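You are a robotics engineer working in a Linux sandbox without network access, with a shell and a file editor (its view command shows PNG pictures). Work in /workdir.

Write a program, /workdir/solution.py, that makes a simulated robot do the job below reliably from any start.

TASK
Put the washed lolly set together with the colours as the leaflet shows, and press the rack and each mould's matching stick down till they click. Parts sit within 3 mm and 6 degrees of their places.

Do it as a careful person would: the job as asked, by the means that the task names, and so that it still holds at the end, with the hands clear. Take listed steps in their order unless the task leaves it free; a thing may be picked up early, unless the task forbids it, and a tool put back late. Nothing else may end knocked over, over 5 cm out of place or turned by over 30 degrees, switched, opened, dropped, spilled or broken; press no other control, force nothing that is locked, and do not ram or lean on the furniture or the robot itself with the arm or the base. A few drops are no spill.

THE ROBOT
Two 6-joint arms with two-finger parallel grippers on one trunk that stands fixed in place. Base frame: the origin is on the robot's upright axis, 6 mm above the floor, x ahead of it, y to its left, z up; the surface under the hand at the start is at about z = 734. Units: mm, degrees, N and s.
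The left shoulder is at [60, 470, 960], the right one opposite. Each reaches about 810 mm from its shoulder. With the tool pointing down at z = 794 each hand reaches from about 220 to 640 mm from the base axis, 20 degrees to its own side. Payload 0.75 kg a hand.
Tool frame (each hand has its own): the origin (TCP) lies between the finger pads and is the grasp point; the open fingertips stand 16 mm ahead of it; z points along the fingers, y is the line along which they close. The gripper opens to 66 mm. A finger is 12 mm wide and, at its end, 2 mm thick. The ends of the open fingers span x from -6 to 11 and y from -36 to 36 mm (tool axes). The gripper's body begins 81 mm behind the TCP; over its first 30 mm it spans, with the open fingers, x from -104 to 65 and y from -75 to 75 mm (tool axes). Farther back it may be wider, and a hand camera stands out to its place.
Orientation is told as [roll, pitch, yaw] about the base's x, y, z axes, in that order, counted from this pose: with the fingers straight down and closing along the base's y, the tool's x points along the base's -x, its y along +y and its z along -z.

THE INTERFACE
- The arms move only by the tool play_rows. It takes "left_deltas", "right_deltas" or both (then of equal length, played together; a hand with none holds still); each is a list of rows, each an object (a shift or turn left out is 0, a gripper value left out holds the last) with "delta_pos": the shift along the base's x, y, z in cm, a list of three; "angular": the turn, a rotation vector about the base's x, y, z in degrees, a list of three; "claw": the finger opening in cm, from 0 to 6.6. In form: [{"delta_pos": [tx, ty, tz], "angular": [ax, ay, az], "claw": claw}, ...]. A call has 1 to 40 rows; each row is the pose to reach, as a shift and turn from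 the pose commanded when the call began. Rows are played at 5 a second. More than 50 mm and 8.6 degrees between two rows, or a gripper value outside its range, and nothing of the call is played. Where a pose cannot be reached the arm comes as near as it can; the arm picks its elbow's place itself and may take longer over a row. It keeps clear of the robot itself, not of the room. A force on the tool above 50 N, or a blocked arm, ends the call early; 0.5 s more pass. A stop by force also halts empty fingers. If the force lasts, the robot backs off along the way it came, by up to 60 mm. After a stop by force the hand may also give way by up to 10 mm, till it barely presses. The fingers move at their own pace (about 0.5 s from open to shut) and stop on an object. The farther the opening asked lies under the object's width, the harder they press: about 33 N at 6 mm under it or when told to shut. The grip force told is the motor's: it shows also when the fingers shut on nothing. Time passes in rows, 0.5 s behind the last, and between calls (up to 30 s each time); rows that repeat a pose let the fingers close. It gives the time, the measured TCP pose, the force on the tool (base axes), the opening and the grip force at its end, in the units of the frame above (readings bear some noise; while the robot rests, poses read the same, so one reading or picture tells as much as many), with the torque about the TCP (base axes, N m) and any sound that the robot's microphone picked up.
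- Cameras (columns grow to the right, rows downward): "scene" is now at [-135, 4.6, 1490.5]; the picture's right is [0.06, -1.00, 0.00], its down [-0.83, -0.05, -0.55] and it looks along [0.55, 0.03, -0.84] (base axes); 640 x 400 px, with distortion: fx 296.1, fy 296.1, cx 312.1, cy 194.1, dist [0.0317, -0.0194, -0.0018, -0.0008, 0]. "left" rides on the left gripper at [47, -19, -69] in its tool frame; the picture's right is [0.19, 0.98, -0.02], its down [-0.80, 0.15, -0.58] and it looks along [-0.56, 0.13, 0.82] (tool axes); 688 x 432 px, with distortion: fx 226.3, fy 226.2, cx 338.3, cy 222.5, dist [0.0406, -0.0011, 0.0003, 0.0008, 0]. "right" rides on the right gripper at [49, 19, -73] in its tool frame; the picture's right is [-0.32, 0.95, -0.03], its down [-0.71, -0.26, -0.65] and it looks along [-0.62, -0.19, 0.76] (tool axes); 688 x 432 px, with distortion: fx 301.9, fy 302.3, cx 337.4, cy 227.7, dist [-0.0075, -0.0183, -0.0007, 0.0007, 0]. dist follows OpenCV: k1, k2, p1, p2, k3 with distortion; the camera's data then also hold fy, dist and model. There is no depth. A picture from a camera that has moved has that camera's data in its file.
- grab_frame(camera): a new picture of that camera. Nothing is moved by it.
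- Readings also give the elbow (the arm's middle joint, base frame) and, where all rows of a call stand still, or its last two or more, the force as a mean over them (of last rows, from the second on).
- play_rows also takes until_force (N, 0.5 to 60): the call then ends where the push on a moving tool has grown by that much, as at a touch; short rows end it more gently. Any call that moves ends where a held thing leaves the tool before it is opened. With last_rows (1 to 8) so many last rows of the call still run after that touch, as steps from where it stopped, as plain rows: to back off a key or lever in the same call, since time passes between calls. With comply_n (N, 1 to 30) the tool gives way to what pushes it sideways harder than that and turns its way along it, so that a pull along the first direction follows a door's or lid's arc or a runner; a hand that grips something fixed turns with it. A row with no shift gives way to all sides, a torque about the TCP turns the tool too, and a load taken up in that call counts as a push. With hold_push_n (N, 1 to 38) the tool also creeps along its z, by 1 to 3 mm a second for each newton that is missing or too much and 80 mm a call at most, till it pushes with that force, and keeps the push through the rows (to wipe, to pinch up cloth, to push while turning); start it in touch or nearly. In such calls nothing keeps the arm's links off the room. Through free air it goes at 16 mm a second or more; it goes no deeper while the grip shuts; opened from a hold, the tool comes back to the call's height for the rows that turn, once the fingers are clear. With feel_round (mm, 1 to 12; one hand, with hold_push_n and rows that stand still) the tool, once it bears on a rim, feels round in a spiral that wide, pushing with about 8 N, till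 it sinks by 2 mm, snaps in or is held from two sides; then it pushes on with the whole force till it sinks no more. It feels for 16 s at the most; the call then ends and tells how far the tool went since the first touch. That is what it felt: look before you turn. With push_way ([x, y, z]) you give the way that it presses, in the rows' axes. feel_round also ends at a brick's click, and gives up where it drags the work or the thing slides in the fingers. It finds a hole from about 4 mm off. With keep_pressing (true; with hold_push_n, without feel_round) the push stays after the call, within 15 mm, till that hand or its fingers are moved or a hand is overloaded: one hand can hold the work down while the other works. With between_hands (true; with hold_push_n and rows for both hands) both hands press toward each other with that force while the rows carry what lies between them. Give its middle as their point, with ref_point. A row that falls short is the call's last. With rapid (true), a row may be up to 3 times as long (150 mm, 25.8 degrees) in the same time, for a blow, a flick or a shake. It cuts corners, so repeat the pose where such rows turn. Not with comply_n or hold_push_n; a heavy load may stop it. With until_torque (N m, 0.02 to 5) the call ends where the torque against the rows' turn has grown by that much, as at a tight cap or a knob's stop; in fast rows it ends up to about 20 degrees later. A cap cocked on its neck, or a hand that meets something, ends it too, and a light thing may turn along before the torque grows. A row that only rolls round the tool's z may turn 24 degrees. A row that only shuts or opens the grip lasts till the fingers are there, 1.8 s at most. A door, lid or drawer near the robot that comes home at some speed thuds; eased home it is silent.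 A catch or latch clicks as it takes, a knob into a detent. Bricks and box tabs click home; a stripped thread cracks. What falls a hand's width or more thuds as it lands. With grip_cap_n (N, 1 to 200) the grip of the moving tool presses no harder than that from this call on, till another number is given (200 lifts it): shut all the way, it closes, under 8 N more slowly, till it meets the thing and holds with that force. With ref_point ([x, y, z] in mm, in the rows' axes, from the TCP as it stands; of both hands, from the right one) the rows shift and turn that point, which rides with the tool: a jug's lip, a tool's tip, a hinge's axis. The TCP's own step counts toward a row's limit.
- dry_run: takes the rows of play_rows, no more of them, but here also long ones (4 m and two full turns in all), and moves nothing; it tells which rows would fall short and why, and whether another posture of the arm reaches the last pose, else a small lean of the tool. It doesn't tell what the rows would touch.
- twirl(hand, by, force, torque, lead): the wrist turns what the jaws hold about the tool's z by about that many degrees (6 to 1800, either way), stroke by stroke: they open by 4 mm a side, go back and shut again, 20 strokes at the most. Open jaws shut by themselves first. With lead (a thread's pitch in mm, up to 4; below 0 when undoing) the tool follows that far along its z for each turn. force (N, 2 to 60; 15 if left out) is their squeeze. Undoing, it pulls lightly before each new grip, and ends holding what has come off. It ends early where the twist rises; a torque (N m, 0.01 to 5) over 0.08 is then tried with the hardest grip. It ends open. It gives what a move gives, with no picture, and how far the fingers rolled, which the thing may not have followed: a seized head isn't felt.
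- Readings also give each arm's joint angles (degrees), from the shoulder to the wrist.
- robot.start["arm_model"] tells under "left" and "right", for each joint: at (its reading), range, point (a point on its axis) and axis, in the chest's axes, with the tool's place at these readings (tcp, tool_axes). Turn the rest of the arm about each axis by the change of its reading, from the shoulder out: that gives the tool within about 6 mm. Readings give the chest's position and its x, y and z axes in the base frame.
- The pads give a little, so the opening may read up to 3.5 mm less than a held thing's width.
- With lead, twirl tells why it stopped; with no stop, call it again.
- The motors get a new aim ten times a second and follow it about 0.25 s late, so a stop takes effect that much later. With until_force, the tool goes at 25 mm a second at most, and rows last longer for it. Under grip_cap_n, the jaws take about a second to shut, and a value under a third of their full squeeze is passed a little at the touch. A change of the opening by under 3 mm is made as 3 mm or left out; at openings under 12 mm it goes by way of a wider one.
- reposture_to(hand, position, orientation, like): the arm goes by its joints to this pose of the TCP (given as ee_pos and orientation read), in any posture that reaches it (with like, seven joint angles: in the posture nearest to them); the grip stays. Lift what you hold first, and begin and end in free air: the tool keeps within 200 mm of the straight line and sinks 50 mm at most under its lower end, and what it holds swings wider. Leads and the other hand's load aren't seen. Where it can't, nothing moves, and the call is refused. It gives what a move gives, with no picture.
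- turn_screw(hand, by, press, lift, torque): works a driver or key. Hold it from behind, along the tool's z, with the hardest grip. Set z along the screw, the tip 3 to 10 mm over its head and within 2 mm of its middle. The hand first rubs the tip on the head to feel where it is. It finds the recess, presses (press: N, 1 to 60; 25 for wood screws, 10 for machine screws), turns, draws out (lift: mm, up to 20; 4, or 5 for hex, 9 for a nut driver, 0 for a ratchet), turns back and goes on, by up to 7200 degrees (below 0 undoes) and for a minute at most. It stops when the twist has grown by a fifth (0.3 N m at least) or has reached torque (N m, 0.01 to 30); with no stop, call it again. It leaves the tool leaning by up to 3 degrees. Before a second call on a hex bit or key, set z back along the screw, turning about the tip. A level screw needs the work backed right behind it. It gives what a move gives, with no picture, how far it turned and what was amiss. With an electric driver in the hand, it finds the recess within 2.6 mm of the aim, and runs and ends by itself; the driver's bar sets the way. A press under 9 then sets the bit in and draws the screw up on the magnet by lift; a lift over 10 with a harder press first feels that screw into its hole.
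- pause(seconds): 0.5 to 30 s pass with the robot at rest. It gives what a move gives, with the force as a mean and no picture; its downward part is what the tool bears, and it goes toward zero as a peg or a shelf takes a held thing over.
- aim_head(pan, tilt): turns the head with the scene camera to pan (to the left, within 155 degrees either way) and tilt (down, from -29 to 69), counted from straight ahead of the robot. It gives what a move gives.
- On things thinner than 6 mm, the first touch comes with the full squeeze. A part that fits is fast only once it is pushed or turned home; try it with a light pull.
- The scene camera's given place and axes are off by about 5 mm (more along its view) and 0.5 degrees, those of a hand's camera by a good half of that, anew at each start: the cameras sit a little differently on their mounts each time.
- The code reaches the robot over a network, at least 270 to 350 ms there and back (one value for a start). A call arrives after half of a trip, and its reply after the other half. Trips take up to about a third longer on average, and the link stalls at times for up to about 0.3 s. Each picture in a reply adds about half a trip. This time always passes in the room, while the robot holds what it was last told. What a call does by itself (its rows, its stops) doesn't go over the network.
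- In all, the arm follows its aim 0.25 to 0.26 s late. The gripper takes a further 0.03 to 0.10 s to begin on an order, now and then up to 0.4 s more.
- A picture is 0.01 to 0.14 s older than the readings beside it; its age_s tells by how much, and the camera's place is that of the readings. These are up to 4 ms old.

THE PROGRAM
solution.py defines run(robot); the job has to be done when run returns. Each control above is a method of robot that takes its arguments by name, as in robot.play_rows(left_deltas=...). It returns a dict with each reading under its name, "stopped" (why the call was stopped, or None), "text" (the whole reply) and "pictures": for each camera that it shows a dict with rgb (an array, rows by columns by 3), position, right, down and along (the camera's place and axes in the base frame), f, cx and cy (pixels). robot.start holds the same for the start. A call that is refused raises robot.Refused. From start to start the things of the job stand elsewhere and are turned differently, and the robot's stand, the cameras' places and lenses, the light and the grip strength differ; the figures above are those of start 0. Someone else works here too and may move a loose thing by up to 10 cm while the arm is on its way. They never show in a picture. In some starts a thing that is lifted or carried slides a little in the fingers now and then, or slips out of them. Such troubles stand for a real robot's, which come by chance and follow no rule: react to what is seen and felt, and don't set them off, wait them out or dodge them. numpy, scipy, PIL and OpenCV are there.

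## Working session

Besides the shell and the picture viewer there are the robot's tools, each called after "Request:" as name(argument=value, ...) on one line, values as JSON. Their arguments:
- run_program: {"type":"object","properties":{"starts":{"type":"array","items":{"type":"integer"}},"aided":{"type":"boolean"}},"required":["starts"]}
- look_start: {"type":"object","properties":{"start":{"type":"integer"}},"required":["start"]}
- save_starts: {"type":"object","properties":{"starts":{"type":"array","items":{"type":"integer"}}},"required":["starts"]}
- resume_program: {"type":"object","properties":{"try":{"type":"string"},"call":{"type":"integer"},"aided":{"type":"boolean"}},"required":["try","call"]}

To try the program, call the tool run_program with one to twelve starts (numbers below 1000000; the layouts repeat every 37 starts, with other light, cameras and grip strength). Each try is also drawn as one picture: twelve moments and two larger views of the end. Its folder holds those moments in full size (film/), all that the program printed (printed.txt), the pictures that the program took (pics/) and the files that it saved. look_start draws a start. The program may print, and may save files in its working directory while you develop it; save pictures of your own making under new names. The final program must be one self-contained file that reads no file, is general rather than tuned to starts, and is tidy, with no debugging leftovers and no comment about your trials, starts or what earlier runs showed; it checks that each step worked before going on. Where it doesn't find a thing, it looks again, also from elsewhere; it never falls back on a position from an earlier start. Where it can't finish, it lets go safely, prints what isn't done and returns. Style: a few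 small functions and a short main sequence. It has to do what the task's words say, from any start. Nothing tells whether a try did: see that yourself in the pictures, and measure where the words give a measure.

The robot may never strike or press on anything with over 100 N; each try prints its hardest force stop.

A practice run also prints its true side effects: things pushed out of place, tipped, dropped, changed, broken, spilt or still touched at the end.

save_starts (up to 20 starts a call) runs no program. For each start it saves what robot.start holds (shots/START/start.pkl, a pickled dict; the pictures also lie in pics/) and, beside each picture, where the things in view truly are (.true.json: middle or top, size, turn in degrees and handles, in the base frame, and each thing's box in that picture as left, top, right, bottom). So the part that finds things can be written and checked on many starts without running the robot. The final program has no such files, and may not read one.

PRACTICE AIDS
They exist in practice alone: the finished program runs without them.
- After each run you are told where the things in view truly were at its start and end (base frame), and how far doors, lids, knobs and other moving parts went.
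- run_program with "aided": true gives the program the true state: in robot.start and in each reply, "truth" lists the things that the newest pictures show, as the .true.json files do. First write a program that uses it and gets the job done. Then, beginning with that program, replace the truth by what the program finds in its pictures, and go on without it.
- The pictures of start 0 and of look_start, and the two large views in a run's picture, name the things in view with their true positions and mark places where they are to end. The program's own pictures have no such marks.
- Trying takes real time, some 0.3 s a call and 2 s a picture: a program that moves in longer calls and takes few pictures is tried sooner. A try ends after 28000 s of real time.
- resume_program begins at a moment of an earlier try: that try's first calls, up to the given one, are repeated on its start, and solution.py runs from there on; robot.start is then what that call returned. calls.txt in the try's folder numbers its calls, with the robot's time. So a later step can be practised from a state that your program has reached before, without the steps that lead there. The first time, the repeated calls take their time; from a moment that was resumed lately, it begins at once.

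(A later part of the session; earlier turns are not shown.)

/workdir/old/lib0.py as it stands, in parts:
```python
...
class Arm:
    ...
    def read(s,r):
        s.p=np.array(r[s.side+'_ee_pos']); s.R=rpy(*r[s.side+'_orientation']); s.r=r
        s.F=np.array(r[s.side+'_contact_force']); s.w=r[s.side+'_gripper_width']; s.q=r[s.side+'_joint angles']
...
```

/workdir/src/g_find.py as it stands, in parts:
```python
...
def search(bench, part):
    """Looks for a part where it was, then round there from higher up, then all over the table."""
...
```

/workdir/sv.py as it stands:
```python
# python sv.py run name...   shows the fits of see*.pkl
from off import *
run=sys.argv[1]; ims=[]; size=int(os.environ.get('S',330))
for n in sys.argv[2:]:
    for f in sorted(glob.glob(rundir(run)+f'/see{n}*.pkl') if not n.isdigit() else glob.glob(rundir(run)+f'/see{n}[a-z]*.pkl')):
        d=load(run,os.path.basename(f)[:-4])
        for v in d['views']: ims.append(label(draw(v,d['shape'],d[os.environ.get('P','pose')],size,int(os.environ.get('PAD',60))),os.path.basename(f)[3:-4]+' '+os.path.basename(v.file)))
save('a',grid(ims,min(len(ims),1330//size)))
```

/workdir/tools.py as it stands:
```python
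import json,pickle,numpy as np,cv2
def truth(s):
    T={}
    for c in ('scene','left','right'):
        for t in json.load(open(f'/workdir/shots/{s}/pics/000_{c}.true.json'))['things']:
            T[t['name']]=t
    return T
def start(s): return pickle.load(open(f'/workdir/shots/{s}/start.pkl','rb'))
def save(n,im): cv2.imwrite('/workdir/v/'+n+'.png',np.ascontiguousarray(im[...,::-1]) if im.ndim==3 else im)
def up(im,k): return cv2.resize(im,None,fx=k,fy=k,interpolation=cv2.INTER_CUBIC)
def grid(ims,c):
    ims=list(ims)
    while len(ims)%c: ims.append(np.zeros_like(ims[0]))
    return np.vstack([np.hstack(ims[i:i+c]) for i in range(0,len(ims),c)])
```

```bash
cd /workdir; du -sh runs/023*; cut -c1-170 runs/023_start0/log.txt
```

```text
90M	runs/023_start0
96M	runs/023_start2
117M	runs/023_start3
CAL [14, 10] [0.7 0.6 1.  1.3 1.5 0.5] [ 4.2 11.6 -5.   0.2 -2.9]
other [('mould', 95, 0.5), ('mould', 99, 0.48), ('stick', 102, 0.42)]
[('stand', 0.89), ('rack', 1.0), ('red mould', 0.92), ('orange mould', 0.95), ('yellow mould', 0.94), ('green mould', 0.64), ('blue mould', 0.86), ('purple mould', 0.89),
leaflet Counter({('purple', 'orange', 'blue', 'yellow', 'green', 'red'): 9})
STEP seat_rack rack 82 152.6
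 pick rack left 5.5 73 [  0.   -0.   -1.  353.5 250.6 758. ]
  see rack 1 0.99 [-0.2 -0.   0.  -0.   0.   0. ] 84
  see rack 1 0.98 [ 0.1 -0.1  0.  -0.   0.   0. ] 86
  shut left rack 6.8 6.8 [-0.3 -0.4 -0.4 -0.1 -0.2 -0. ] 90 197.6
  see stand 2 0.91 [-0.3  0.  -0.  -0.  -0.   0. ] 95
  see rack 2 0.97 [ 0.4  0.3 -0.1 -0.  -0.1  0.1] 95
  see stand 2 0.9 [ 0.1  0.1 -0.  -0.  -0.   0. ] 99
  see rack 2 0.96 [-0.6  0.2 -0.2  0.   0.  -0.1] 99
  see rack 2 0.96 [ 0.2 -0.1  1.2  0.3  0.7  0.1] 106
  rack [ 0.5 -0.   1.8  0.1  0.7  0.1] [-13.    7.3   5.1]
  see rack 2 0.98 [-0.2 -0.2  2.1  0.1 -0.   0.2] 110
STEP draw_near rack 110 226.3
 drag [541.8 105.2] [370.  20.] []
  see rack 1 0.98 [ 0.1  0.  -0.   0.   0.   0.1] 112
  see rack 1 0.95 [ 0.1 -0.2  0.   0.   0.   0. ] 114
  shut left rack 6.8 6.8 [-0.4  0.5 -0.7 -0.1  0.1 -0.3] 116 236.4
  search rack 3 0.97 [376.5  22.1 792.8] [ 0. -0.  1.] 126
STEP press_rack rack 126 263.0
  see rack 1 1.0 [-0.  0.  0.  0. -0.  0.] 128
   [133 t276.3] None ['heard: snap']
  search rack 3 0.96 [376.6  22.3 791.7] [-0.  0.  1.] 141
STEP draw_near rack 141 289.4
STEP seat_mould purple mould 141 289.4
 pick purple mould left 5.9 25 [ -0.   -0.   -1.  402.6 321.3 807. ]
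  see purple mould 1 0.82 [ 0.1  0.1 -0.   0.   0.   0.1] 143
  see purple mould 1 0.81 [-0.3 -0.1  0.  -0.  -0.  -0.5] 145
  shut left purple mould 29.5 33.0 [-0.3  0.7 -0.1 -0.  -0.2 -0.1] 147 306.4
   [149 t315.2] stopped in row 26 (left hand): the held thing left the tool; the commanded pose is now the measured one ['stopped in row 26 (left hand): the held thing le
the left arm stopped: stopped in row 26 (left hand): the held thing left the tool; the commanded pose is now the measured one
  ^MISHAP 149 315.2
  search purple mould 3 0.71 [449.6 140.5 744.8] [0.9 0.4 0.1] 158
 pick purple mould left inf 0 [  0.3  -0.9  -0.4 506.6 176.1 756.3]
the purple mould is out of the hands' reach
  ^MISHAP 158 332.6
  search purple mould 3 0.5 [453.7 145.9 734. ] [0.8 0.4 0.5] 166
 pick purple mould left 23.1 30 [ -0.2   0.1  -1.  502.6 166.8 776. ]
  see purple mould 1 0.48 [-2.5 -1.7 -3.6  4.6 -1.  -2.7] 169
the purple mould is not where it was
  ^MISHAP 169 360.5
  search purple mould 3 0.85 [449.7 141.  745.4] [0.9 0.4 0.1] 177
 pick purple mould left 27.8 146 [  0.    0.1  -1.  481.4 154.4 755.7]
  see purple mould 1 0.93 [-0.   0.  -0.2  0.   0.2  0. ] 180
  see purple mould 1 0.78 [ 0.3 -0.1  0.9  0.   0.2  0. ] 182
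  shut left purple mould 36.4 37.4 [ 0.6  0.1  0.2 -0.   0.1  0.1] 184 389.3
 meet 11.6 5 [ 0.7 -0.7  0.4]
  see purple mould 2 0.59 [ 0.3 -1.3 -0.5 -1.1  0.4 -3.4] 189
  see purple mould 3 0.64 [ 0.  -0.1 -0.  -0.1  0.  -0.1] 191
  shut right purple mould 29.9 33.0 [ 0.2  0.4 -1.4 -0.1  0.3  0.1] 193 408.1
  see rack 2 0.98 [-0.1 -0.   0.  -0.  -0.  -0. ] 200
  see purple mould 2 0.62 [ 0.9  1.1  0.1  0.9 -0.6  0.5] 200
  down [ 2.2 -1.9  1.6 -0.5 -0.5  0.1] [6.1 4.4 9.8]
  see rack 2 0.93 [-0.8 -1.9  0.   0.   0.   0.6] 212
  see purple mould 2 1.0 [-1.1  0.9  0.1 -0.   0.1 -0.1] 212
SEATED purple mould [-0.9  0.9  0.1 -0.   0.1 -0.1] 212 443.3
STEP seat_mould orange mould 212 443.3
 pick orange mould left 6.8 26 [  0.1   0.1  -1.  542.2 266.1 806. ]
  see orange mould 1 0.7 [ 0.1  0.3 -0.   0.   0.   0. ] 214
  see orange mould 1 0.88 [-0.5 -0.2  0.  -0.  -0.  -0.4] 216
  shut left orange mould 29.5 33.0 [-0.9  1.5 -1.2  0.1 -0.   0.3] 218 457.9
  see rack 2 0.97 [ 0.2  0.3 -0.  -0.  -0.  -0.1] 225
  see orange mould 2 0.78 [-0.1 -0.5  0.4 -0.3  0.6 -0.7] 225
  down [-1.1 -0.9  0.5 -0.   0.4 -0. ] [ 1.7 -1.   4.9]
  see rack 2 0.98 [-0.2 -1.1  0.   0.   0.   0.1] 235
  see orange mould 2 1.0 [-0.8  0.3  0.2 -0.   0.1  0.3] 235
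SEATED orange mould [-0.8  0.3  0.2 -0.   0.1  0.3] 235 498.6
STEP seat_mould blue mould 235 498.6
 pick blue mould left 10.0 26 [  0.    0.2  -1.  626.2 346.7 806.3]
  see blue mould 1 0.86 [-8.2 -5.1  0.  -0.   0.  -1.5] 238
  see blue mould 1 0.4 [ 4.6  0.2 -0.   0.  -0.   0.5] 240
the blue mould is not where it was
  ^MISHAP 240 513.2
  search blue mould 3 0.79 [626.7 351.6 734.2] [ 0. -0.  1.] 249
 pick blue mould left 10.8 23 [ -0.   -0.3  -0.9 627.1 352.3 807.7]
  see blue mould 1 0.8 [-0.4  0.5 -0.   0.   0.   0.2] 251
  see blue mould 1 0.77 [ 0.1 -0.2  0.   0.   0.   0.4] 253
  shut left blue mould 29.5 33.0 [ 0.2 -0.1 -0.5  0.2  0.8 -0.1] 258 543.9
  see rack 2 0.98 [ 0.3  0.1 -0.  -0.  -0.  -0.1] 263
  see blue mould 2 0.72 [ 0.3  0.1  0.6 -0.3 -0.2  1.4] 263
  down [-1.4 -0.6  1.   0.1  0.2 -0. ] [-11.4  13.3   4.4]
  see rack 2 0.97 [ 1.1  0.9 -0.   0.   0.   0.1] 271
  see blue mould 2 0.99 [ 0.4  0.6  0.4  0.   0.  -0.4] 271
SEATED blue mould [ 0.4  0.6  0.4  0.   0.  -0.4] 271 565.0
STEP draw_near rack 271 565.0
STEP seat_mould red mould 271 565.0
 pick red mould left 6.7 9 [ -0.2   0.   -1.  469.7 342.8 806.3]
  see red mould 1 0.79 [-0.1  0.1 -0.  -0.  -0.  -0.4] 273
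  see red mould 1 0.82 [ 0.4 -0.   0.  -0.  -0.  -0.8] 275
  shut left red mould 29.5 33.0 [-0.7 -0.2 -0.6  0.2  0.1  0. ] 277 578.0
  see rack 2 0.99 [-0.1  0.1 -0.   0.   0.   0.2] 282
  see red mould 2 0.82 [-0.6 -1.1  0.5 -1.1 -0.  -0.4] 282
  down [ 0.   1.1  0.4 -0.2  0.3  0. ] [-4.   6.1  3.7]
  see rack 2 0.96 [-0.1  2.7 -0.   0.   0.   0.7] 291
  see red mould 2 1.0 [-1.  -1.1  0.3 -0.   0.  -0.2] 291
SEATED red mould [-1.  -1.1  0.3 -0.   0.  -0.2] 291 601.5
STEP seat_mould yellow mould 291 601.5
 pick yellow mould left 6.2 8 [ -0.    0.   -1.  308.3 301.2 806.5]
  see yellow mould 1 0.87 [ 0.3  0.2  0.   0.  -0.  -0.4] 293
  see yellow mould 1 0.86 [ 0.  -0.1  0.  -0.   0.   0.1] 295
  shut left yellow mould 29.5 33.0 [-0.8 -0.5 -0.7  0.1  0.1 -0.4] 297 615.0
  see rack 2 0.96 [ 0.  -0.4  0.  -0.   0.   0. ] 302
  see yellow mould 2 0.94 [-0.2 -0.7  0.5 -0.6 -0.1  0.2] 302
  down [ 0.7 -0.4  0.1  0.2 -0.3 -0.1] [ 0.6 -2.   7.2]
  see rack 2 0.97 [ 0.  -0.1  0.   0.   0.   0. ] 310
  see yellow mould 2 0.99 [ 0.4 -0.3  0.2  0.  -0.  -0.1] 310
SEATED yellow mould [ 0.4 -0.3  0.2  0.  -0.  -0.1] 310 637.7
STEP seat_mould green mould 310 637.7
  search green mould 3 0.68 [650.4 436.4 734. ] [ 0. -0.  1.] 316
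 pick green mould left 22.5 6 [  0.3   0.1  -0.9 649.8 433.5 807.4]
  see green mould 1 0.78 [ 0.1  0.1 -0.  -0.  -0.  -0.1] 318
  see green mould 1 0.7 [ 0.1 -0.2  0.   0.   0.   0.1] 320
  shut left green mould 29.9 33.0 [ 1.1  0.2 -1.   0.1  0.2 -0.4] 322 670.1
  see rack 2 0.98 [-0.1  0.1 -0.   0.   0.   0. ] 327
  see green mould 2 0.77 [-0.5 -0.4 -1.9 -0.2  0.1 -0.1] 327
  down [ 0.4 -0.   0.2  0.2 -0.2  0.1] [ 4.2 -0.8 10.6]
  see rack 2 0.97 [-0.4 -0.1  0.   0.   0.   0. ] 335
  see green mould 2 0.96 [ 0.7  0.2  0.4 -0.  -0.   0.2] 335
SEATED green mould [ 0.6  0.2  0.4 -0.  -0.   0.2] 335 696.6
STEP draw_near rack 335 696.6
STEP seat_stick purple stick 335 696.6
 pick purple stick right 19.0 236 [   0.4    0.1   -0.9  602.  -205.4  760.4]
  see purple stick 1 0.78 [ 0.5 -0.   0.   0.   0.1 -0. ] 337
  see purple stick 1 0.89 [-0.3  0.   0.1 -0.  -0.3  0. ] 339
  shut right purple stick 6.5 7.8 [ 0.6  0.9 -0.2  0.   0.3  0.2] 341 709.6
 meet 7.9 31 [0.1 0.8 0.6]
  see purple stick 2 0.9 [ 0.3 -0.5  0.9  1.9 -0.9 -3.1] 347
  see purple stick 3 0.93 [ 0.1  0.   0.  -0.3  0.4 -0.2] 349
  shut left purple stick 10.4 11.7 [ 0.1 -0.2 -0.8 -0.2  0.1 -0.2] 352 734.2
  see rack 2 0.98 [ 0.   0.4 -0.  -0.  -0.  -0.2] 358
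  see purple stick 2 0.88 [-0.4  0.  -0.4 -0.2  0.2  0.8] 358
  down [ 0.  -0.1  7.2  0.2 -0.2  0. ] [ 4. -4. 15.]
   [370 t763.9] None ['heard: snap']
  pressed True [-1.1 -1.4  0.5  0.2  0.   0.1] [-3.7  4.   7.1]
  see rack 2 0.98 [-0.2 -0.4  0.   0.   0.   0.2] 375
  see purple stick 2 0.99 [-0.9 -1.   0.7  0.1 -0.2 -0.4] 375
SEATED purple stick [-0.9 -1.1  0.7  0.1 -0.2 -0.4] 375 768.7
STEP seat_stick orange stick 375 768.7
 pick orange stick right 21.5 379 [   0.4    0.6   -0.7  472.9 -201.7  761.2]
  see orange stick 1 0.97 [ -1.4 -10.3  -8.7   0.   -1.4   1.7] 377
  see orange stick 1 0.86 [-0.6 -0.4 -0.4 -0.   0.2 -0.2] 379
  shut right orange stick 6.5 7.8 [ 0.3  0.2 -0.  -0.2  2.1 -0.9] 389 791.1
 meet 8.4 11 [-0.4  0.2  0.9]
  see orange stick 2 0.97 [ 0.7  2.4 -1.5 -2.2  0.7 -0.1] 394
  see orange stick 3 0.98 [ 0.1 -0.1  0.  -0.1  0.2  0.2] 396
  shut left orange stick 10.4 11.7 [ 0.9  1.4 -1.  -0.   0.  -0.4] 398 807.7
  see rack 2 0.96 [-0.2  0.2 -0.  -0.  -0.  -0.1] 404
  see orange stick 2 0.98 [ 0.3 -0.1  0.4  0.6 -0.3 -0.4] 404
  down [ 0.4 -0.6  3.2  0.3  0.3  0.4] [-5.3  9.9 10.5]
   [419 t844.7] None ['heard: snap']
  pressed True [-0.5 -0.6  0.6 -0.  -0.1  0.2] [-4.8  8.1 11.6]
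  see rack 2 0.97 [ 0.1 -0.1  0.   0.   0.   0.1] 424
  see orange stick 2 0.99 [-1.1 -1.1  0.5 -0.1  0.1  0. ] 424
SEATED orange stick [-1.1 -1.1  0.5 -0.1  0.1  0. ] 424 849.5
STEP seat_stick blue stick 424 849.5
 pick blue stick right 22.4 374 [   0.2    0.7   -0.7  356.6 -199.9  767. ]
  see blue stick 1 0.94 [ 2.  -0.1 -0.2  0.  -7.   2.8] 426
  see blue stick 1 0.92 [-0.2 -0.1 -0.3  0.  -0.2  0.1] 428
  shut right blue stick 6.5 7.8 [-0.3  0.5  1.7  0.4  0.4 -0.2] 434 865.9
 meet 9.0 29 [0.1 0.7 0.7]
  see blue stick 2 0.64 [ 1.5 -0.5 -0.1  1.   1.2  0. ] 439
  see blue stick 3 0.69 [ 0.3 -0.4  0.2 -1.   1.2 -2.4] 441
  shut left blue stick 10.4 11.7 [-0.1 -0.2 -0.4 -0.4  0.  -0.3] 444 889.7
  see rack 2 0.98 [ 0.4 -0.2  0.  -0.  -0.  -0. ] 450
  see blue stick 2 0.82 [ 0.7 -0.1  1.4  0.  -0.5  1.1] 450
  down [ 0.3 -0.8  8.9 -0.2  0.4 -0. ] [-1.6  5.2  9.2]
   [462 t922.5] None ['heard: snap']
  pressed True [ 1.9  1.6  0.3 -0.2 -0.3 -0.1] [-11.3  13.    1.7]
  see rack 2 0.98 [-0.6 -0.4  0.   0.   0.   0.1] 467
  see blue stick 2 0.91 [-0.8 -1.3  0.6  0.2  0.1 -0.4] 467
SEATED blue stick [-0.8 -1.3  0.6  0.2  0.1 -0.4] 467 927.8
STEP draw_near rack 467 927.8
STEP seat_stick yellow stick 467 927.8
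 pick yellow stick right 22.1 411 [ -0.3   0.6  -0.8 301.5 -99.7 765.8]
  see yellow stick 1 0.99 [-0.  -0.   0.1 -0.   0.2  0.1] 469
  see yellow stick 1 0.98 [ 0.   0.1 -0.2  0.  -0.  -0. ] 471
  shut right yellow stick 6.5 7.8 [ 0.  -1.4 -1.   0.2  0.1  0. ] 474 943.6
 meet 11.1 7 [0.6 0.6 0.6]
  see yellow stick 2 0.98 [-0.4 -0.3 -0.2  0.  -0.   0.8] 480
  see yellow stick 3 0.97 [-0.1 -0.1  0.2  0.1 -0.2 -0.3] 482
  shut left yellow stick 10.4 11.7 [ 1.4 -0.5 -1.1  0.   0.4 -0.3] 485 971.4
  see rack 2 0.91 [-0.7 -0.   0.  -0.  -0.  -0.1] 491
  see yellow stick 2 0.94 [ 0.9 -0.1 -0.6 -0.1  0.3  0.7] 491
  down [ 1.3  0.6  7.7  0.3 -0.5  0.4] [ 1.7  1.2 14. ]
   [502 t999.4] None ['heard: snap']
  pressed True [-0.8 -0.6  0.   0.5  0.2  0.3] [-0.3 -0.3  9.1]
  see rack 2 0.93 [ 0.2 -0.2  0.   0.   0.   0.1] 507
  see yellow stick 2 1.0 [-1.5 -0.6  0.6  0.  -0.  -0.3] 507
SEATED yellow stick [-1.5 -0.6  0.6  0.  -0.  -0.3] 507 1004.2
STEP seat_stick red stick 507 1004.2
 pick red stick right 7.6 30 [  0.1   0.1  -1.  529.5 -88.2 813.6]
  see red stick 1 0.92 [ 9.9  2.9  0.  -0.  -0.   3.1] 509
  see red stick 1 0.99 [-0.1 -0.1 -0.   0.   0.  -0.1] 511
  shut right red stick 10.4 11.7 [-0.6  0.2 -0.   0.4 -0.6  0.4] 515 1017.9
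  see rack 2 0.95 [ 0.  -0.1  0.   0.   0.   0. ] 521
  see red stick 2 0.95 [ 1.1 -0.2 -0.4  0.6 -1.5 -0.4] 521
  down [-1.6 -0.3  3.1  0.2  0.2  0.3] [-0.2 -1.2 14.2]
   [533 t1052.2] None ['heard: snap']
  pressed True [-1.4 -0.2 -0.2  0.3 -0.   0.5] [-0.9 -2.  14.5]
  see rack 2 0.96 [ 1.  -0.9  0.  -0.  -0.  -0.1] 538
  see red stick 2 1.0 [-0.2 -0.6  0.4 -0.3 -0.1  0.3] 538
SEATED red stick [-0.2 -0.6  0.4 -0.3 -0.1  0.3] 538 1057.0
STEP seat_stick green stick 538 1057.0
  search green stick 3 0.9 [ 587.8 -133.1  750.6] [-0.6 -0.7 -0.4] 544
 pick green stick right 18.7 436 [   0.5    0.1   -0.9  600.9 -111.7  769.6]
  see green stick 1 0.77 [-0.  -0.2 -0.6 -0.   0.2 -0.1] 546
  see green stick 1 0.68 [-0.   0.   0.1 -0.   0.1 -0. ] 548
  shut right green stick 6.5 7.8 [-0.2 -0.7 -0.5  0.  -0.4 -0.2] 552 1087.2
 meet 7.7 31 [0.  0.9 0.4]
  see green stick 2 0.84 [-0.2  0.6  0.2 -1.  -0.4 10.5] 557
  see green stick 3 0.86 [-0.   0.   0.  -0.  -0.2  0.8] 559
  shut left green stick 10.4 11.7 [ 0.9 -0.7  0.  -0.2  0.   0.3] 561 1106.8
  see rack 2 0.98 [ 0.2  0.2 -0.  -0.   0.   0. ] 568
  see green stick 2 0.67 [0.8 0.3 0.6 0.3 0.6 0.1] 568
  down [ 0.8  0.9 10.8  0.5 -0.4  0.1] [-2.6  3.2 11.6]
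   [578 t1145.5] None ['heard: snap']
  pressed True [-0.8 -1.1  0.5  0.3  0.   0.1] [-3.1  5.6  2.6]
  see rack 2 0.98 [ 0.4  0.  -0.   0.   0.   0.1] 583
  see green stick 2 0.93 [-1.4 -1.1  0.7 -0.   0.1 -0.1] 583
SEATED green stick [-1.4 -1.1  0.7 -0.   0.1 -0.1] 583 1150.4
The lolly set is put together.
```

View /workdir/runs/023_start0/film.png

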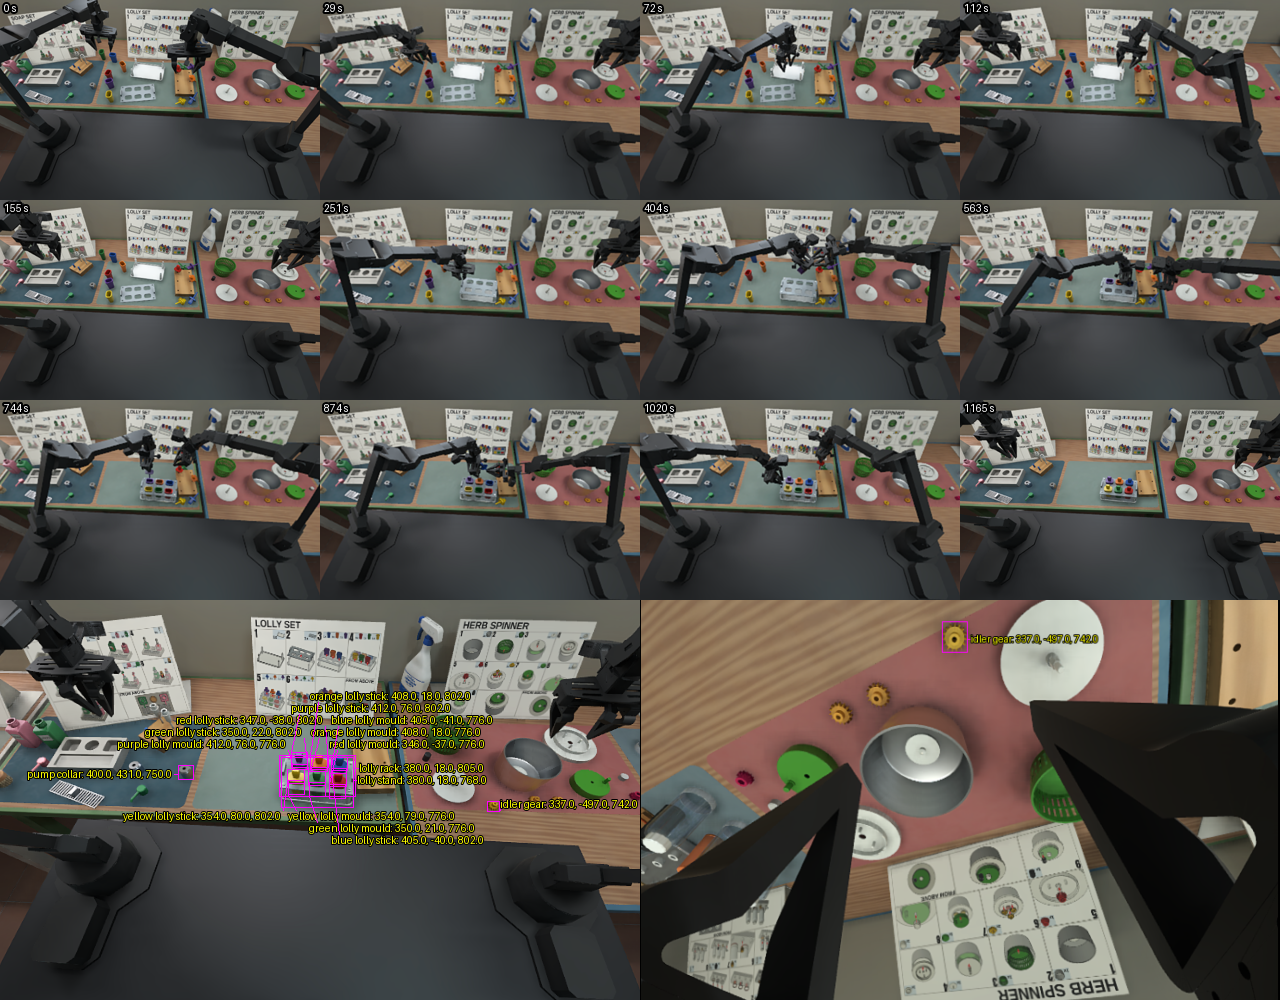

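```bash
cd /workdir && cat > lg.py <<'E'
# python lg.py run [pattern] : prints steps with mishaps (or matching the pattern)
import sys,glob,re
for d in sorted(glob.glob('runs/'+sys.argv[1].replace('_','_start')),key=lambda d:int(d.split('start')[1])):
    L=open(d+'/log.txt').read(); S=L.split('STEP '); print('==',d[5:])
    for s in S:
        if (re.search(sys.argv[2],s.split('\n')[0]) if len(sys.argv)>2 else ('MISHAP' in s or 'Traceback' in s)):
            for l in s.strip().split('\n'):
                if 'MISHAP' in l: continue
                l=re.sub(r'-0\.(?=[ \]])','0',l); l=re.sub(r'(\d)\.(?=[ \]])',r'\1',l); l=re.sub(r' +',' ',l).replace('[ ','[').replace(' ]',']')
                if 'stopped in row' in l and l.startswith(' ['): continue
                print(l[:130])
E
python lg.py 023_2; python lg.py 023_3
```

```text
== 023_start2
seat_stick red stick 350 754.3
 pick red stick right 26.0 661 [0.7 0.2 -0.7 568.8 5.6 784.5]
 see red stick 1 0.93 [-0.2 0 0 0 0.3 -0.1] 352
 see red stick 1 0.88 [0.2 0.1 0.2 0 -0.2 0.1] 354
something is in the right hand's way
 pick red stick right 27.4 797 [0.7 0.2 -0.7 566.4 11.2 783.4]
 see red stick 1 0.87 [-2.2 -0.1 -0.5 0.2 6.6 -2.6] 363
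 see red stick 1 0.71 [0.2 -0.1 -0.2 0 0.2 -0.1] 365
something is in the right hand's way
 pick red stick right 27.8 510 [0.5 0.5 -0.7 570.1 18.7 780]
 see red stick 1 0.65 [-1.1 -0.1 -0.4 0.2 5.9 -2.4] 373
 see red stick 1 0.79 [-0.5 -0.1 -0.2 0 -0.1 0] 375
something is in the right hand's way
 pick red stick right 29.9 373 [0.6 0.3 -0.7 576.9 16.5 780.4]
 see red stick 1 0.34 [-6.4 1.6 3.6 0.1 2.1 -0.8] 384
the red stick is not where it was
seat_stick red stick 498 1082.7
 search red stick 3 0.77 [577.9 53.8 764.5] [-0.7 0.6 -0.4] 504
 pick red stick right 33.9 692 [0.7 0.4 -0.6 600.4 26.4 785.1]
 see red stick 1 0.56 [-0.1 0.2 0.5 0.2 -0.3 0.2] 508
 see red stick 1 0.47 [0.1 0 -0.2 0 0 0] 510
something is in the right hand's way
 pick red stick right 36.2 828 [0.7 0.4 -0.6 595.7 30 782.8]
 see red stick 1 0.67 [-5.5 -3.5 1.7 -3 3.7 -1.9] 519
 see red stick 1 0.63 [-0.1 -0.2 -0.3 0.1 -0.1 0.1] 521
 [523 t1143.4] None ['right hand out of reach, approached as far as the arm can: row 1 (row 1: joint 2 at its end (1 is at the sho
the right arm stopped: out of reach
 pick red stick left inf 0 [-0.4 -0.7 -0.6 568.1 76.2 761.4]
the red stick is out of the hands' reach
 search red stick 3 0.94 [580.5 60.6 764.3] [-0.8 0.5 -0.4] 537
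 pick red stick left inf 0 [-0.7 -0.7 0 570 76.5 756.3]
the red stick is out of the hands' reach
seat_stick red stick 539 1181.4
 search red stick 3 0.93 [580.7 60.3 764.4] [-0.8 0.5 -0.4] 545
 pick red stick left inf 0 [-0.7 -0.7 -0.1 569.7 76.5 757.5]
the red stick is out of the hands' reach
 search red stick 3 0.91 [580.6 60.5 764.3] [-0.8 0.5 -0.4] 553
 pick red stick left inf 0 [-0.7 -0.7 0 570 76.4 756.2]
the red stick is out of the hands' reach
 search red stick 3 0.93 [580.9 60.3 764.4] [-0.8 0.5 -0.4] 561
 pick red stick left inf 0 [-0.7 -0.7 -0.1 570.1 76.4 757.2]
the red stick is out of the hands' reach
 search red stick 3 0.94 [580.3 60.6 764.8] [-0.8 0.5 -0.4] 569
 pick red stick left inf 0 [-0.6 -0.7 -0.2 569.3 76.9 758.5]
the red stick is out of the hands' reach
Not in place: red stick
== 023_start3
seat_mould green mould 238 503.9
 search green mould 3 0.46 [372.6 284.6 740.3] [0 0 1] 244
 search green mould 4 0.62 [374.3 282.9 741] [0 0 1] 252
 pick green mould left 7.9 26 [0.1 0.2 -1 371.8 278.2 816]
 see green mould 1 0.84 [-0.2 0.5 0 0 0 -0.9] 255
 see green mould 1 0.78 [0.1 -0.2 0 0 0 -0.4] 257
 shut left green mould 30.2 34.3 [0.3 0.3 0.2 0.1 0.4 0.1] 259 552.3
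 see rack 2 0.97 [0 0.6 0 0 0 -0.1] 265
 see green mould 2 0.52 [-1.9 2.9 -0.9 2.2 1.3 -0.3] 265
the green mould is not where it was
 search green mould 3 0.59 [355.8 -69.9 829.7] [0 0 1] 273
 see rack 2 0.94 [0.1 0.1 0 0 0 0.1] 277
 see green mould 2 0.64 [-0.6 0.9 -0.8 0.3 -0.4 -4.7] 277
 down [-0.1 0.1 -0.2 -0.1 -0.2 0.6] [5.9 -10.4 13.5]
 see rack 2 0.93 [-0.6 -0.1 0 0 0 0] 284
 see green mould 2 0.97 [0.6 -0.3 0.4 0 0 1] 284
SEATED green mould [0.7 -0.3 0.4 0 0 1] 284 601.4
seat_stick red stick 380 814.9
 pick red stick right 25.6 540 [0.4 0 -0.9 571.6 -148.7 775.9]
 see red stick 1 0.97 [-0.1 -0.1 -0.2 0 0.2 -0.1] 383
 see red stick 1 0.97 [0.2 0 0.1 0 -0.2 0.1] 385
something is in the right hand's way
 pick red stick right 25.8 404 [0.4 0 -0.9 577 -150.7 778.1]
 see red stick 1 0.86 [-0.1 0.3 0.8 0 -0.1 0] 394
 see red stick 1 0.85 [0.2 0.1 0.3 0 0.1 0] 396
 shut right red stick 6.5 8.1 [0.1 0.8 -0.6 0 -0.1 -0.2] 400 861.1
 meet 7.5 31 [0.1 0.8 0.6]
 see red stick 2 0.92 [0 -1.3 -0.1 -0.5 -0.2 -2.3] 405
 see red stick 3 0.9 [0.3 -0.1 -0.1 0.2 -0.1 -0.3] 407
 shut left red stick 10.8 12.1 [0.7 0 -0.5 -0.2 0 -0.2] 409 880.0
 see rack 2 0.95 [-0.2 -0.1 0 0 0 -0.1] 416
 see red stick 2 0.94 [0 0 -0.6 -0.3 0.3 0.4] 416
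 down [0.6 -0.6 1.2 0 -0.1 0] [2.1 -0.4 3.3]
 [422 t911.0] None ['heard: snap']
 pressed True [0.9 -0.7 0.1 -0.2 0 -0.1] [3.1 -3.6 9.1]
 see rack 2 0.95 [0.1 0 0 0 0 0] 427
 see red stick 2 1.0 [-0.7 0.6 0.3 0 0 -0.3] 427
SEATED red stick [-0.7 0.6 0.3 0 0 -0.3] 427 915.7
seat_stick green stick 503 1082.7
 pick green stick left inf 0 [-0.4 0.9 0.1 298.3 -127.4 766.5]
the green stick is out of the hands' reach
 search green stick 3 0.86 [279 -130.1 755.5] [0.7 0.4 0.5] 511
 pick green stick left inf 0 [-0.4 0.9 0.1 298.4 -127.5 765.9]
the green stick is out of the hands' reach
 search green stick 3 0.93 [279.1 -129.8 755.6] [0.7 0.4 0.5] 520
 pick green stick left inf 0 [-0.4 0.9 0.1 298.5 -127.2 766.2]
the green stick is out of the hands' reach
 search green stick 3 0.93 [279 -129.9 755.7] [0.7 0.4 0.5] 528
 pick green stick left inf 0 [-0.4 0.9 0.1 298.3 -127.3 766.2]
the green stick is out of the hands' reach
seat_stick green stick 530 1131.4
 search green stick 3 0.92 [279 -129.9 755.6] [0.7 0.4 0.5] 536
 pick green stick left inf 0 [-0.4 0.9 0.1 298.4 -127.3 766.1]
the green stick is out of the hands' reach
 search green stick 3 0.92 [279.2 -129.9 755.5] [0.7 0.4 0.5] 544
 pick green stick left inf 0 [-0.4 0.9 0.1 298.5 -127.3 766.1]
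the green stick is out of the hands' reach
 search green stick 3 0.91 [278.9 -129.8 755.4] [0.7 0.4 0.5] 552
 pick green stick left inf 0 [-0.4 0.9 0.1 298.3 -127.2 765.9]
the green stick is out of the hands' reach
 search green stick 3 0.95 [279 -130 755.8] [0.7 0.4 0.5] 560
 pick green stick left inf 0 [-0.4 0.9 0.1 298.4 -127.4 766.3]
the green stick is out of the hands' reach
seat_stick green stick 562 1179.7
 search green stick 3 0.91 [279 -129.9 755.6] [0.7 0.4 0.5] 568
 pick green stick left inf 0 [-0.4 0.9 0.1 298.4 -127.3 766.1]
the green stick is out of the hands' reach
 search green stick 3 0.93 [279.1 -129.9 755.9] [0.7 0.4 0.5] 576
 pick green stick left inf 0 [-0.4 0.9 0.1 298.4 -127.3 766.5]
the green stick is out of the hands' reach
 search green stick 3 0.92 [279.2 -130 755.4] [0.7 0.4 0.5] 584
 pick green stick left inf 0 [-0.4 0.9 0.1 298.6 -127.4 765.9]
the green stick is out of the hands' reach
 search green stick 3 0.91 [279.3 -129.9 755.8] [0.7 0.4 0.5] 592
 pick green stick left inf 0 [-0.4 0.9 0.1 298.6 -127.3 766.3]
the green stick is out of the hands' reach
Not in place: green stick
```

```bash
cd /workdir && PAD=200 python sv.py 023_2 352 354 363 537s && cp v/a.png v/b.png && PAD=200 python sv.py 023_3 383 385 511 && python - <<'E'
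from tools import *
a,b=[cv2.imread(f'v/{n}.png')[...,::-1] for n in 'ba']
save('a',np.vstack([a,b]))
E
```

```text
(no output)
```

View /workdir/v/a.png

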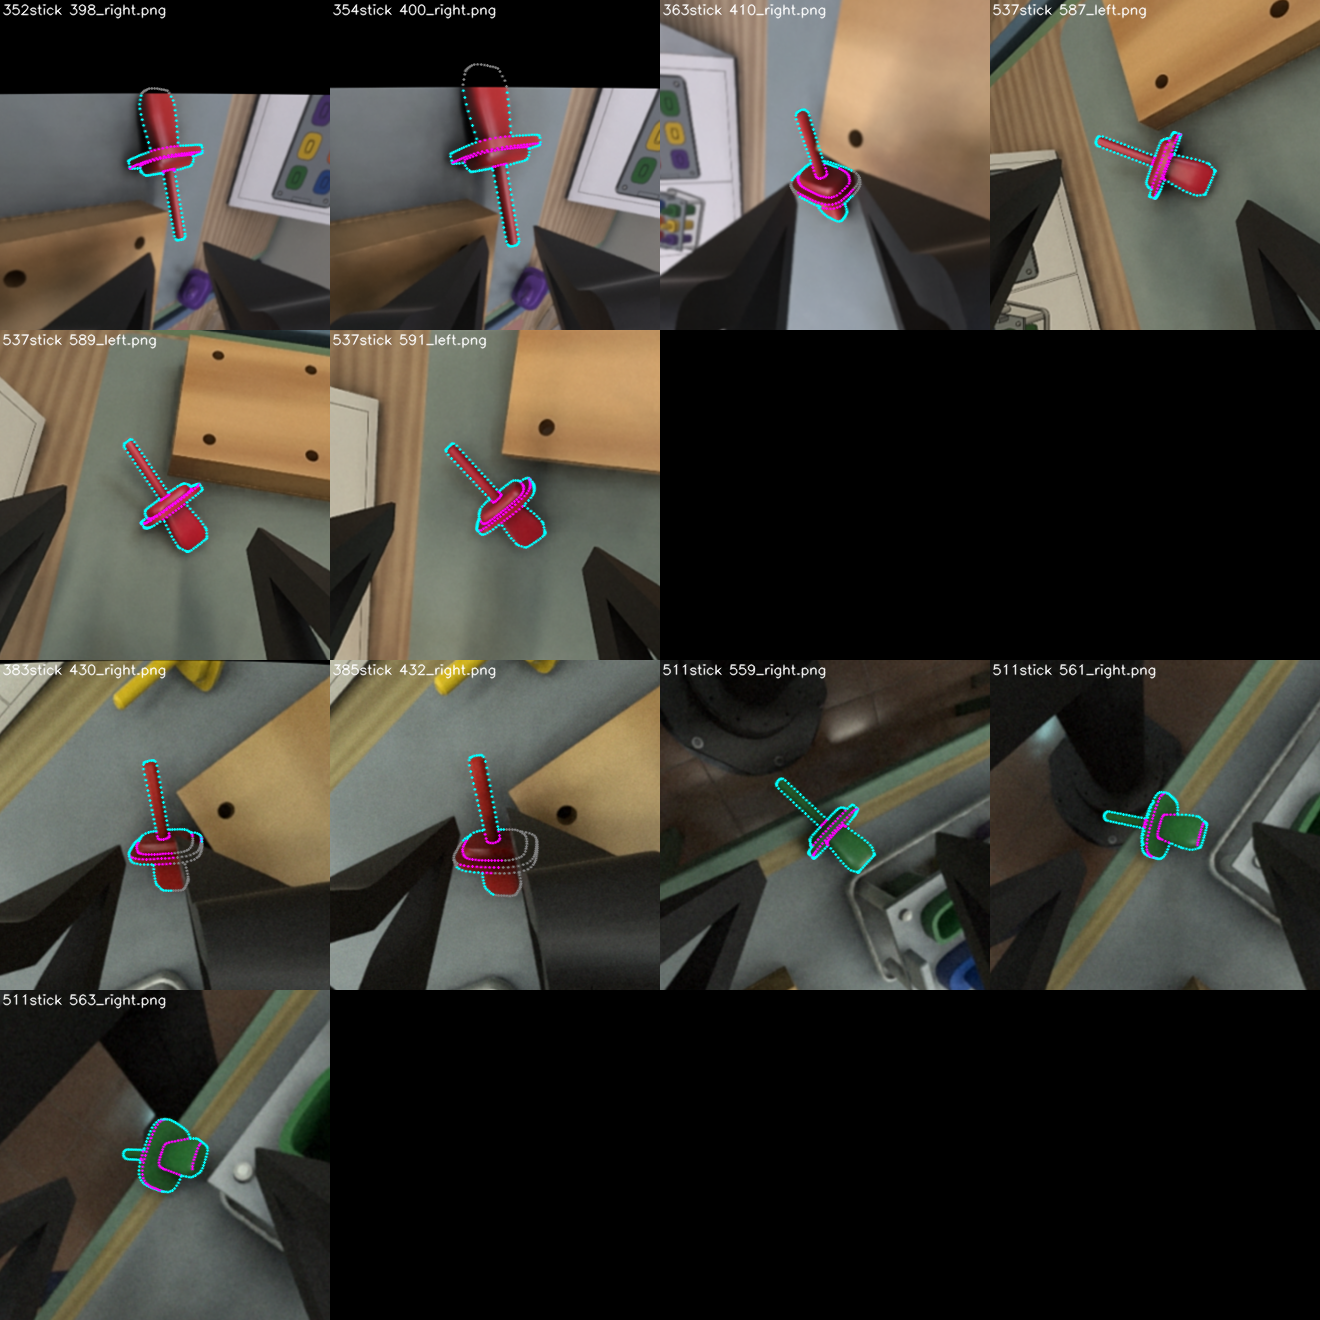

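```bash
cd /workdir && python - <<'E'
from tools import *
for s in range(37):
    T=truth(s); b=T.get('stick block'); r=T.get('lolly rack')
    if s==0: print(b,r)
    if b and r: print(s,b['size'],r['size'],np.round(np.array(b['size'])/(r['size'][0]/216),1),b.get('middle'),end=' | ')
E
```

```text
None {'name': 'lolly rack', 'centre': [372.0, 148.0, 746.0], 'size': [210.0, 120.0, 25.0], 'yaw': 99.0, 'tilt': 0, 'foot_top_z': [734.0, 759.0], 'box': [437, -30, 646, 114]}
1 [123.0, 214.0, 32.0] [231.0, 133.0, 28.0] [115.  200.1  29.9] None | 2 [107.0, 185.0, 28.0] [200.0, 115.0, 24.0] [115.6 199.8  30.2] None | 3 [116.0, 202.0, 30.0] [219.0, 125.0, 26.0] [114.4 199.2  29.6] None | 4 [109.0, 189.0, 28.0] [205.0, 117.0, 25.0] [114.8 199.1  29.5] None | 6 [123.0, 213.0, 32.0] [230.0, 132.0, 28.0] [115.5 200.   30.1] None | 7 [112.0, 195.0, 29.0] [211.0, 121.0, 25.0] [114.7 199.6  29.7] None | 10 [122.0, 213.0, 32.0] [230.0, 132.0, 28.0] [114.6 200.   30.1] None | 11 [113.0, 196.0, 29.0] [212.0, 121.0, 25.0] [115.1 199.7  29.5] None | 13 [122.0, 212.0, 32.0] [229.0, 132.0, 28.0] [115.1 200.   30.2] None | 14 [116.0, 202.0, 30.0] [218.0, 125.0, 26.0] [114.9 200.1  29.7] None | 16 [113.0, 196.0, 29.0] [212.0, 122.0, 26.0] [115.1 199.7  29.5] None | 17 [112.0, 194.0, 29.0] [209.0, 120.0, 25.0] [115.8 200.5  30. ] None | 18 [118.0, 205.0, 31.0] [221.0, 127.0, 27.0] [115.3 200.4  30.3] None | 19 [107.0, 186.0, 28.0] [201.0, 115.0, 24.0] [115.  199.9  30.1] None | 20 [108.0, 188.0, 28.0] [203.0, 116.0, 24.0] [114.9 200.   29.8] None | 21 [114.0, 199.0, 30.0] [215.0, 123.0, 26.0] [114.5 199.9  30.1] None | 23 [122.0, 212.0, 32.0] [229.0, 131.0, 28.0] [115.1 200.   30.2] None | 25 [107.0, 185.0, 28.0] [200.0, 115.0, 24.0] [115.6 199.8  30.2] None | 26 [115.0, 200.0, 30.0] [216.0, 124.0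, 26.0] [115. 200.  30.] None | 27 [117.0, 203.0, 30.0] [219.0, 126.0, 26.0] [115.4 200.2  29.6] None | 28 [111.0, 193.0, 29.0] [208.0, 120.0, 25.0] [115.3 200.4  30.1] None | 29 [120.0, 208.0, 31.0] [225.0, 129.0, 27.0] [115.2 199.7  29.8] None | 30 [110.0, 191.0, 29.0] [206.0, 118.0, 25.0] [115.3 200.3  30.4] None | 33 [109.0, 189.0, 28.0] [204.0, 117.0, 25.0] [115.4 200.1  29.6] None | 34 [107.0, 186.0, 28.0] [201.0, 116.0, 24.0] [115.  199.9  30.1] None | 35 [124.0, 215.0, 32.0] [232.0, 133.0, 28.0] [115.4 200.2  29.8] None | 36 [107.0, 186.0, 28.0] [200.0, 115.0, 24.0] [115.6 200.9  30.2] None | 
```

```bash
cd /workdir && PAD=120 python sv.py 023_0 238 240 166 169 && cp v/a.png v/b.png && PAD=60 python sv.py 023_3 244 265m 277m && python - <<'E'
from tools import *
a,b=[cv2.imread(f'v/{n}.png')[...,::-1] for n in 'ba']
save('a',np.vstack([a,b]))
E
```

```text
(no output)
```

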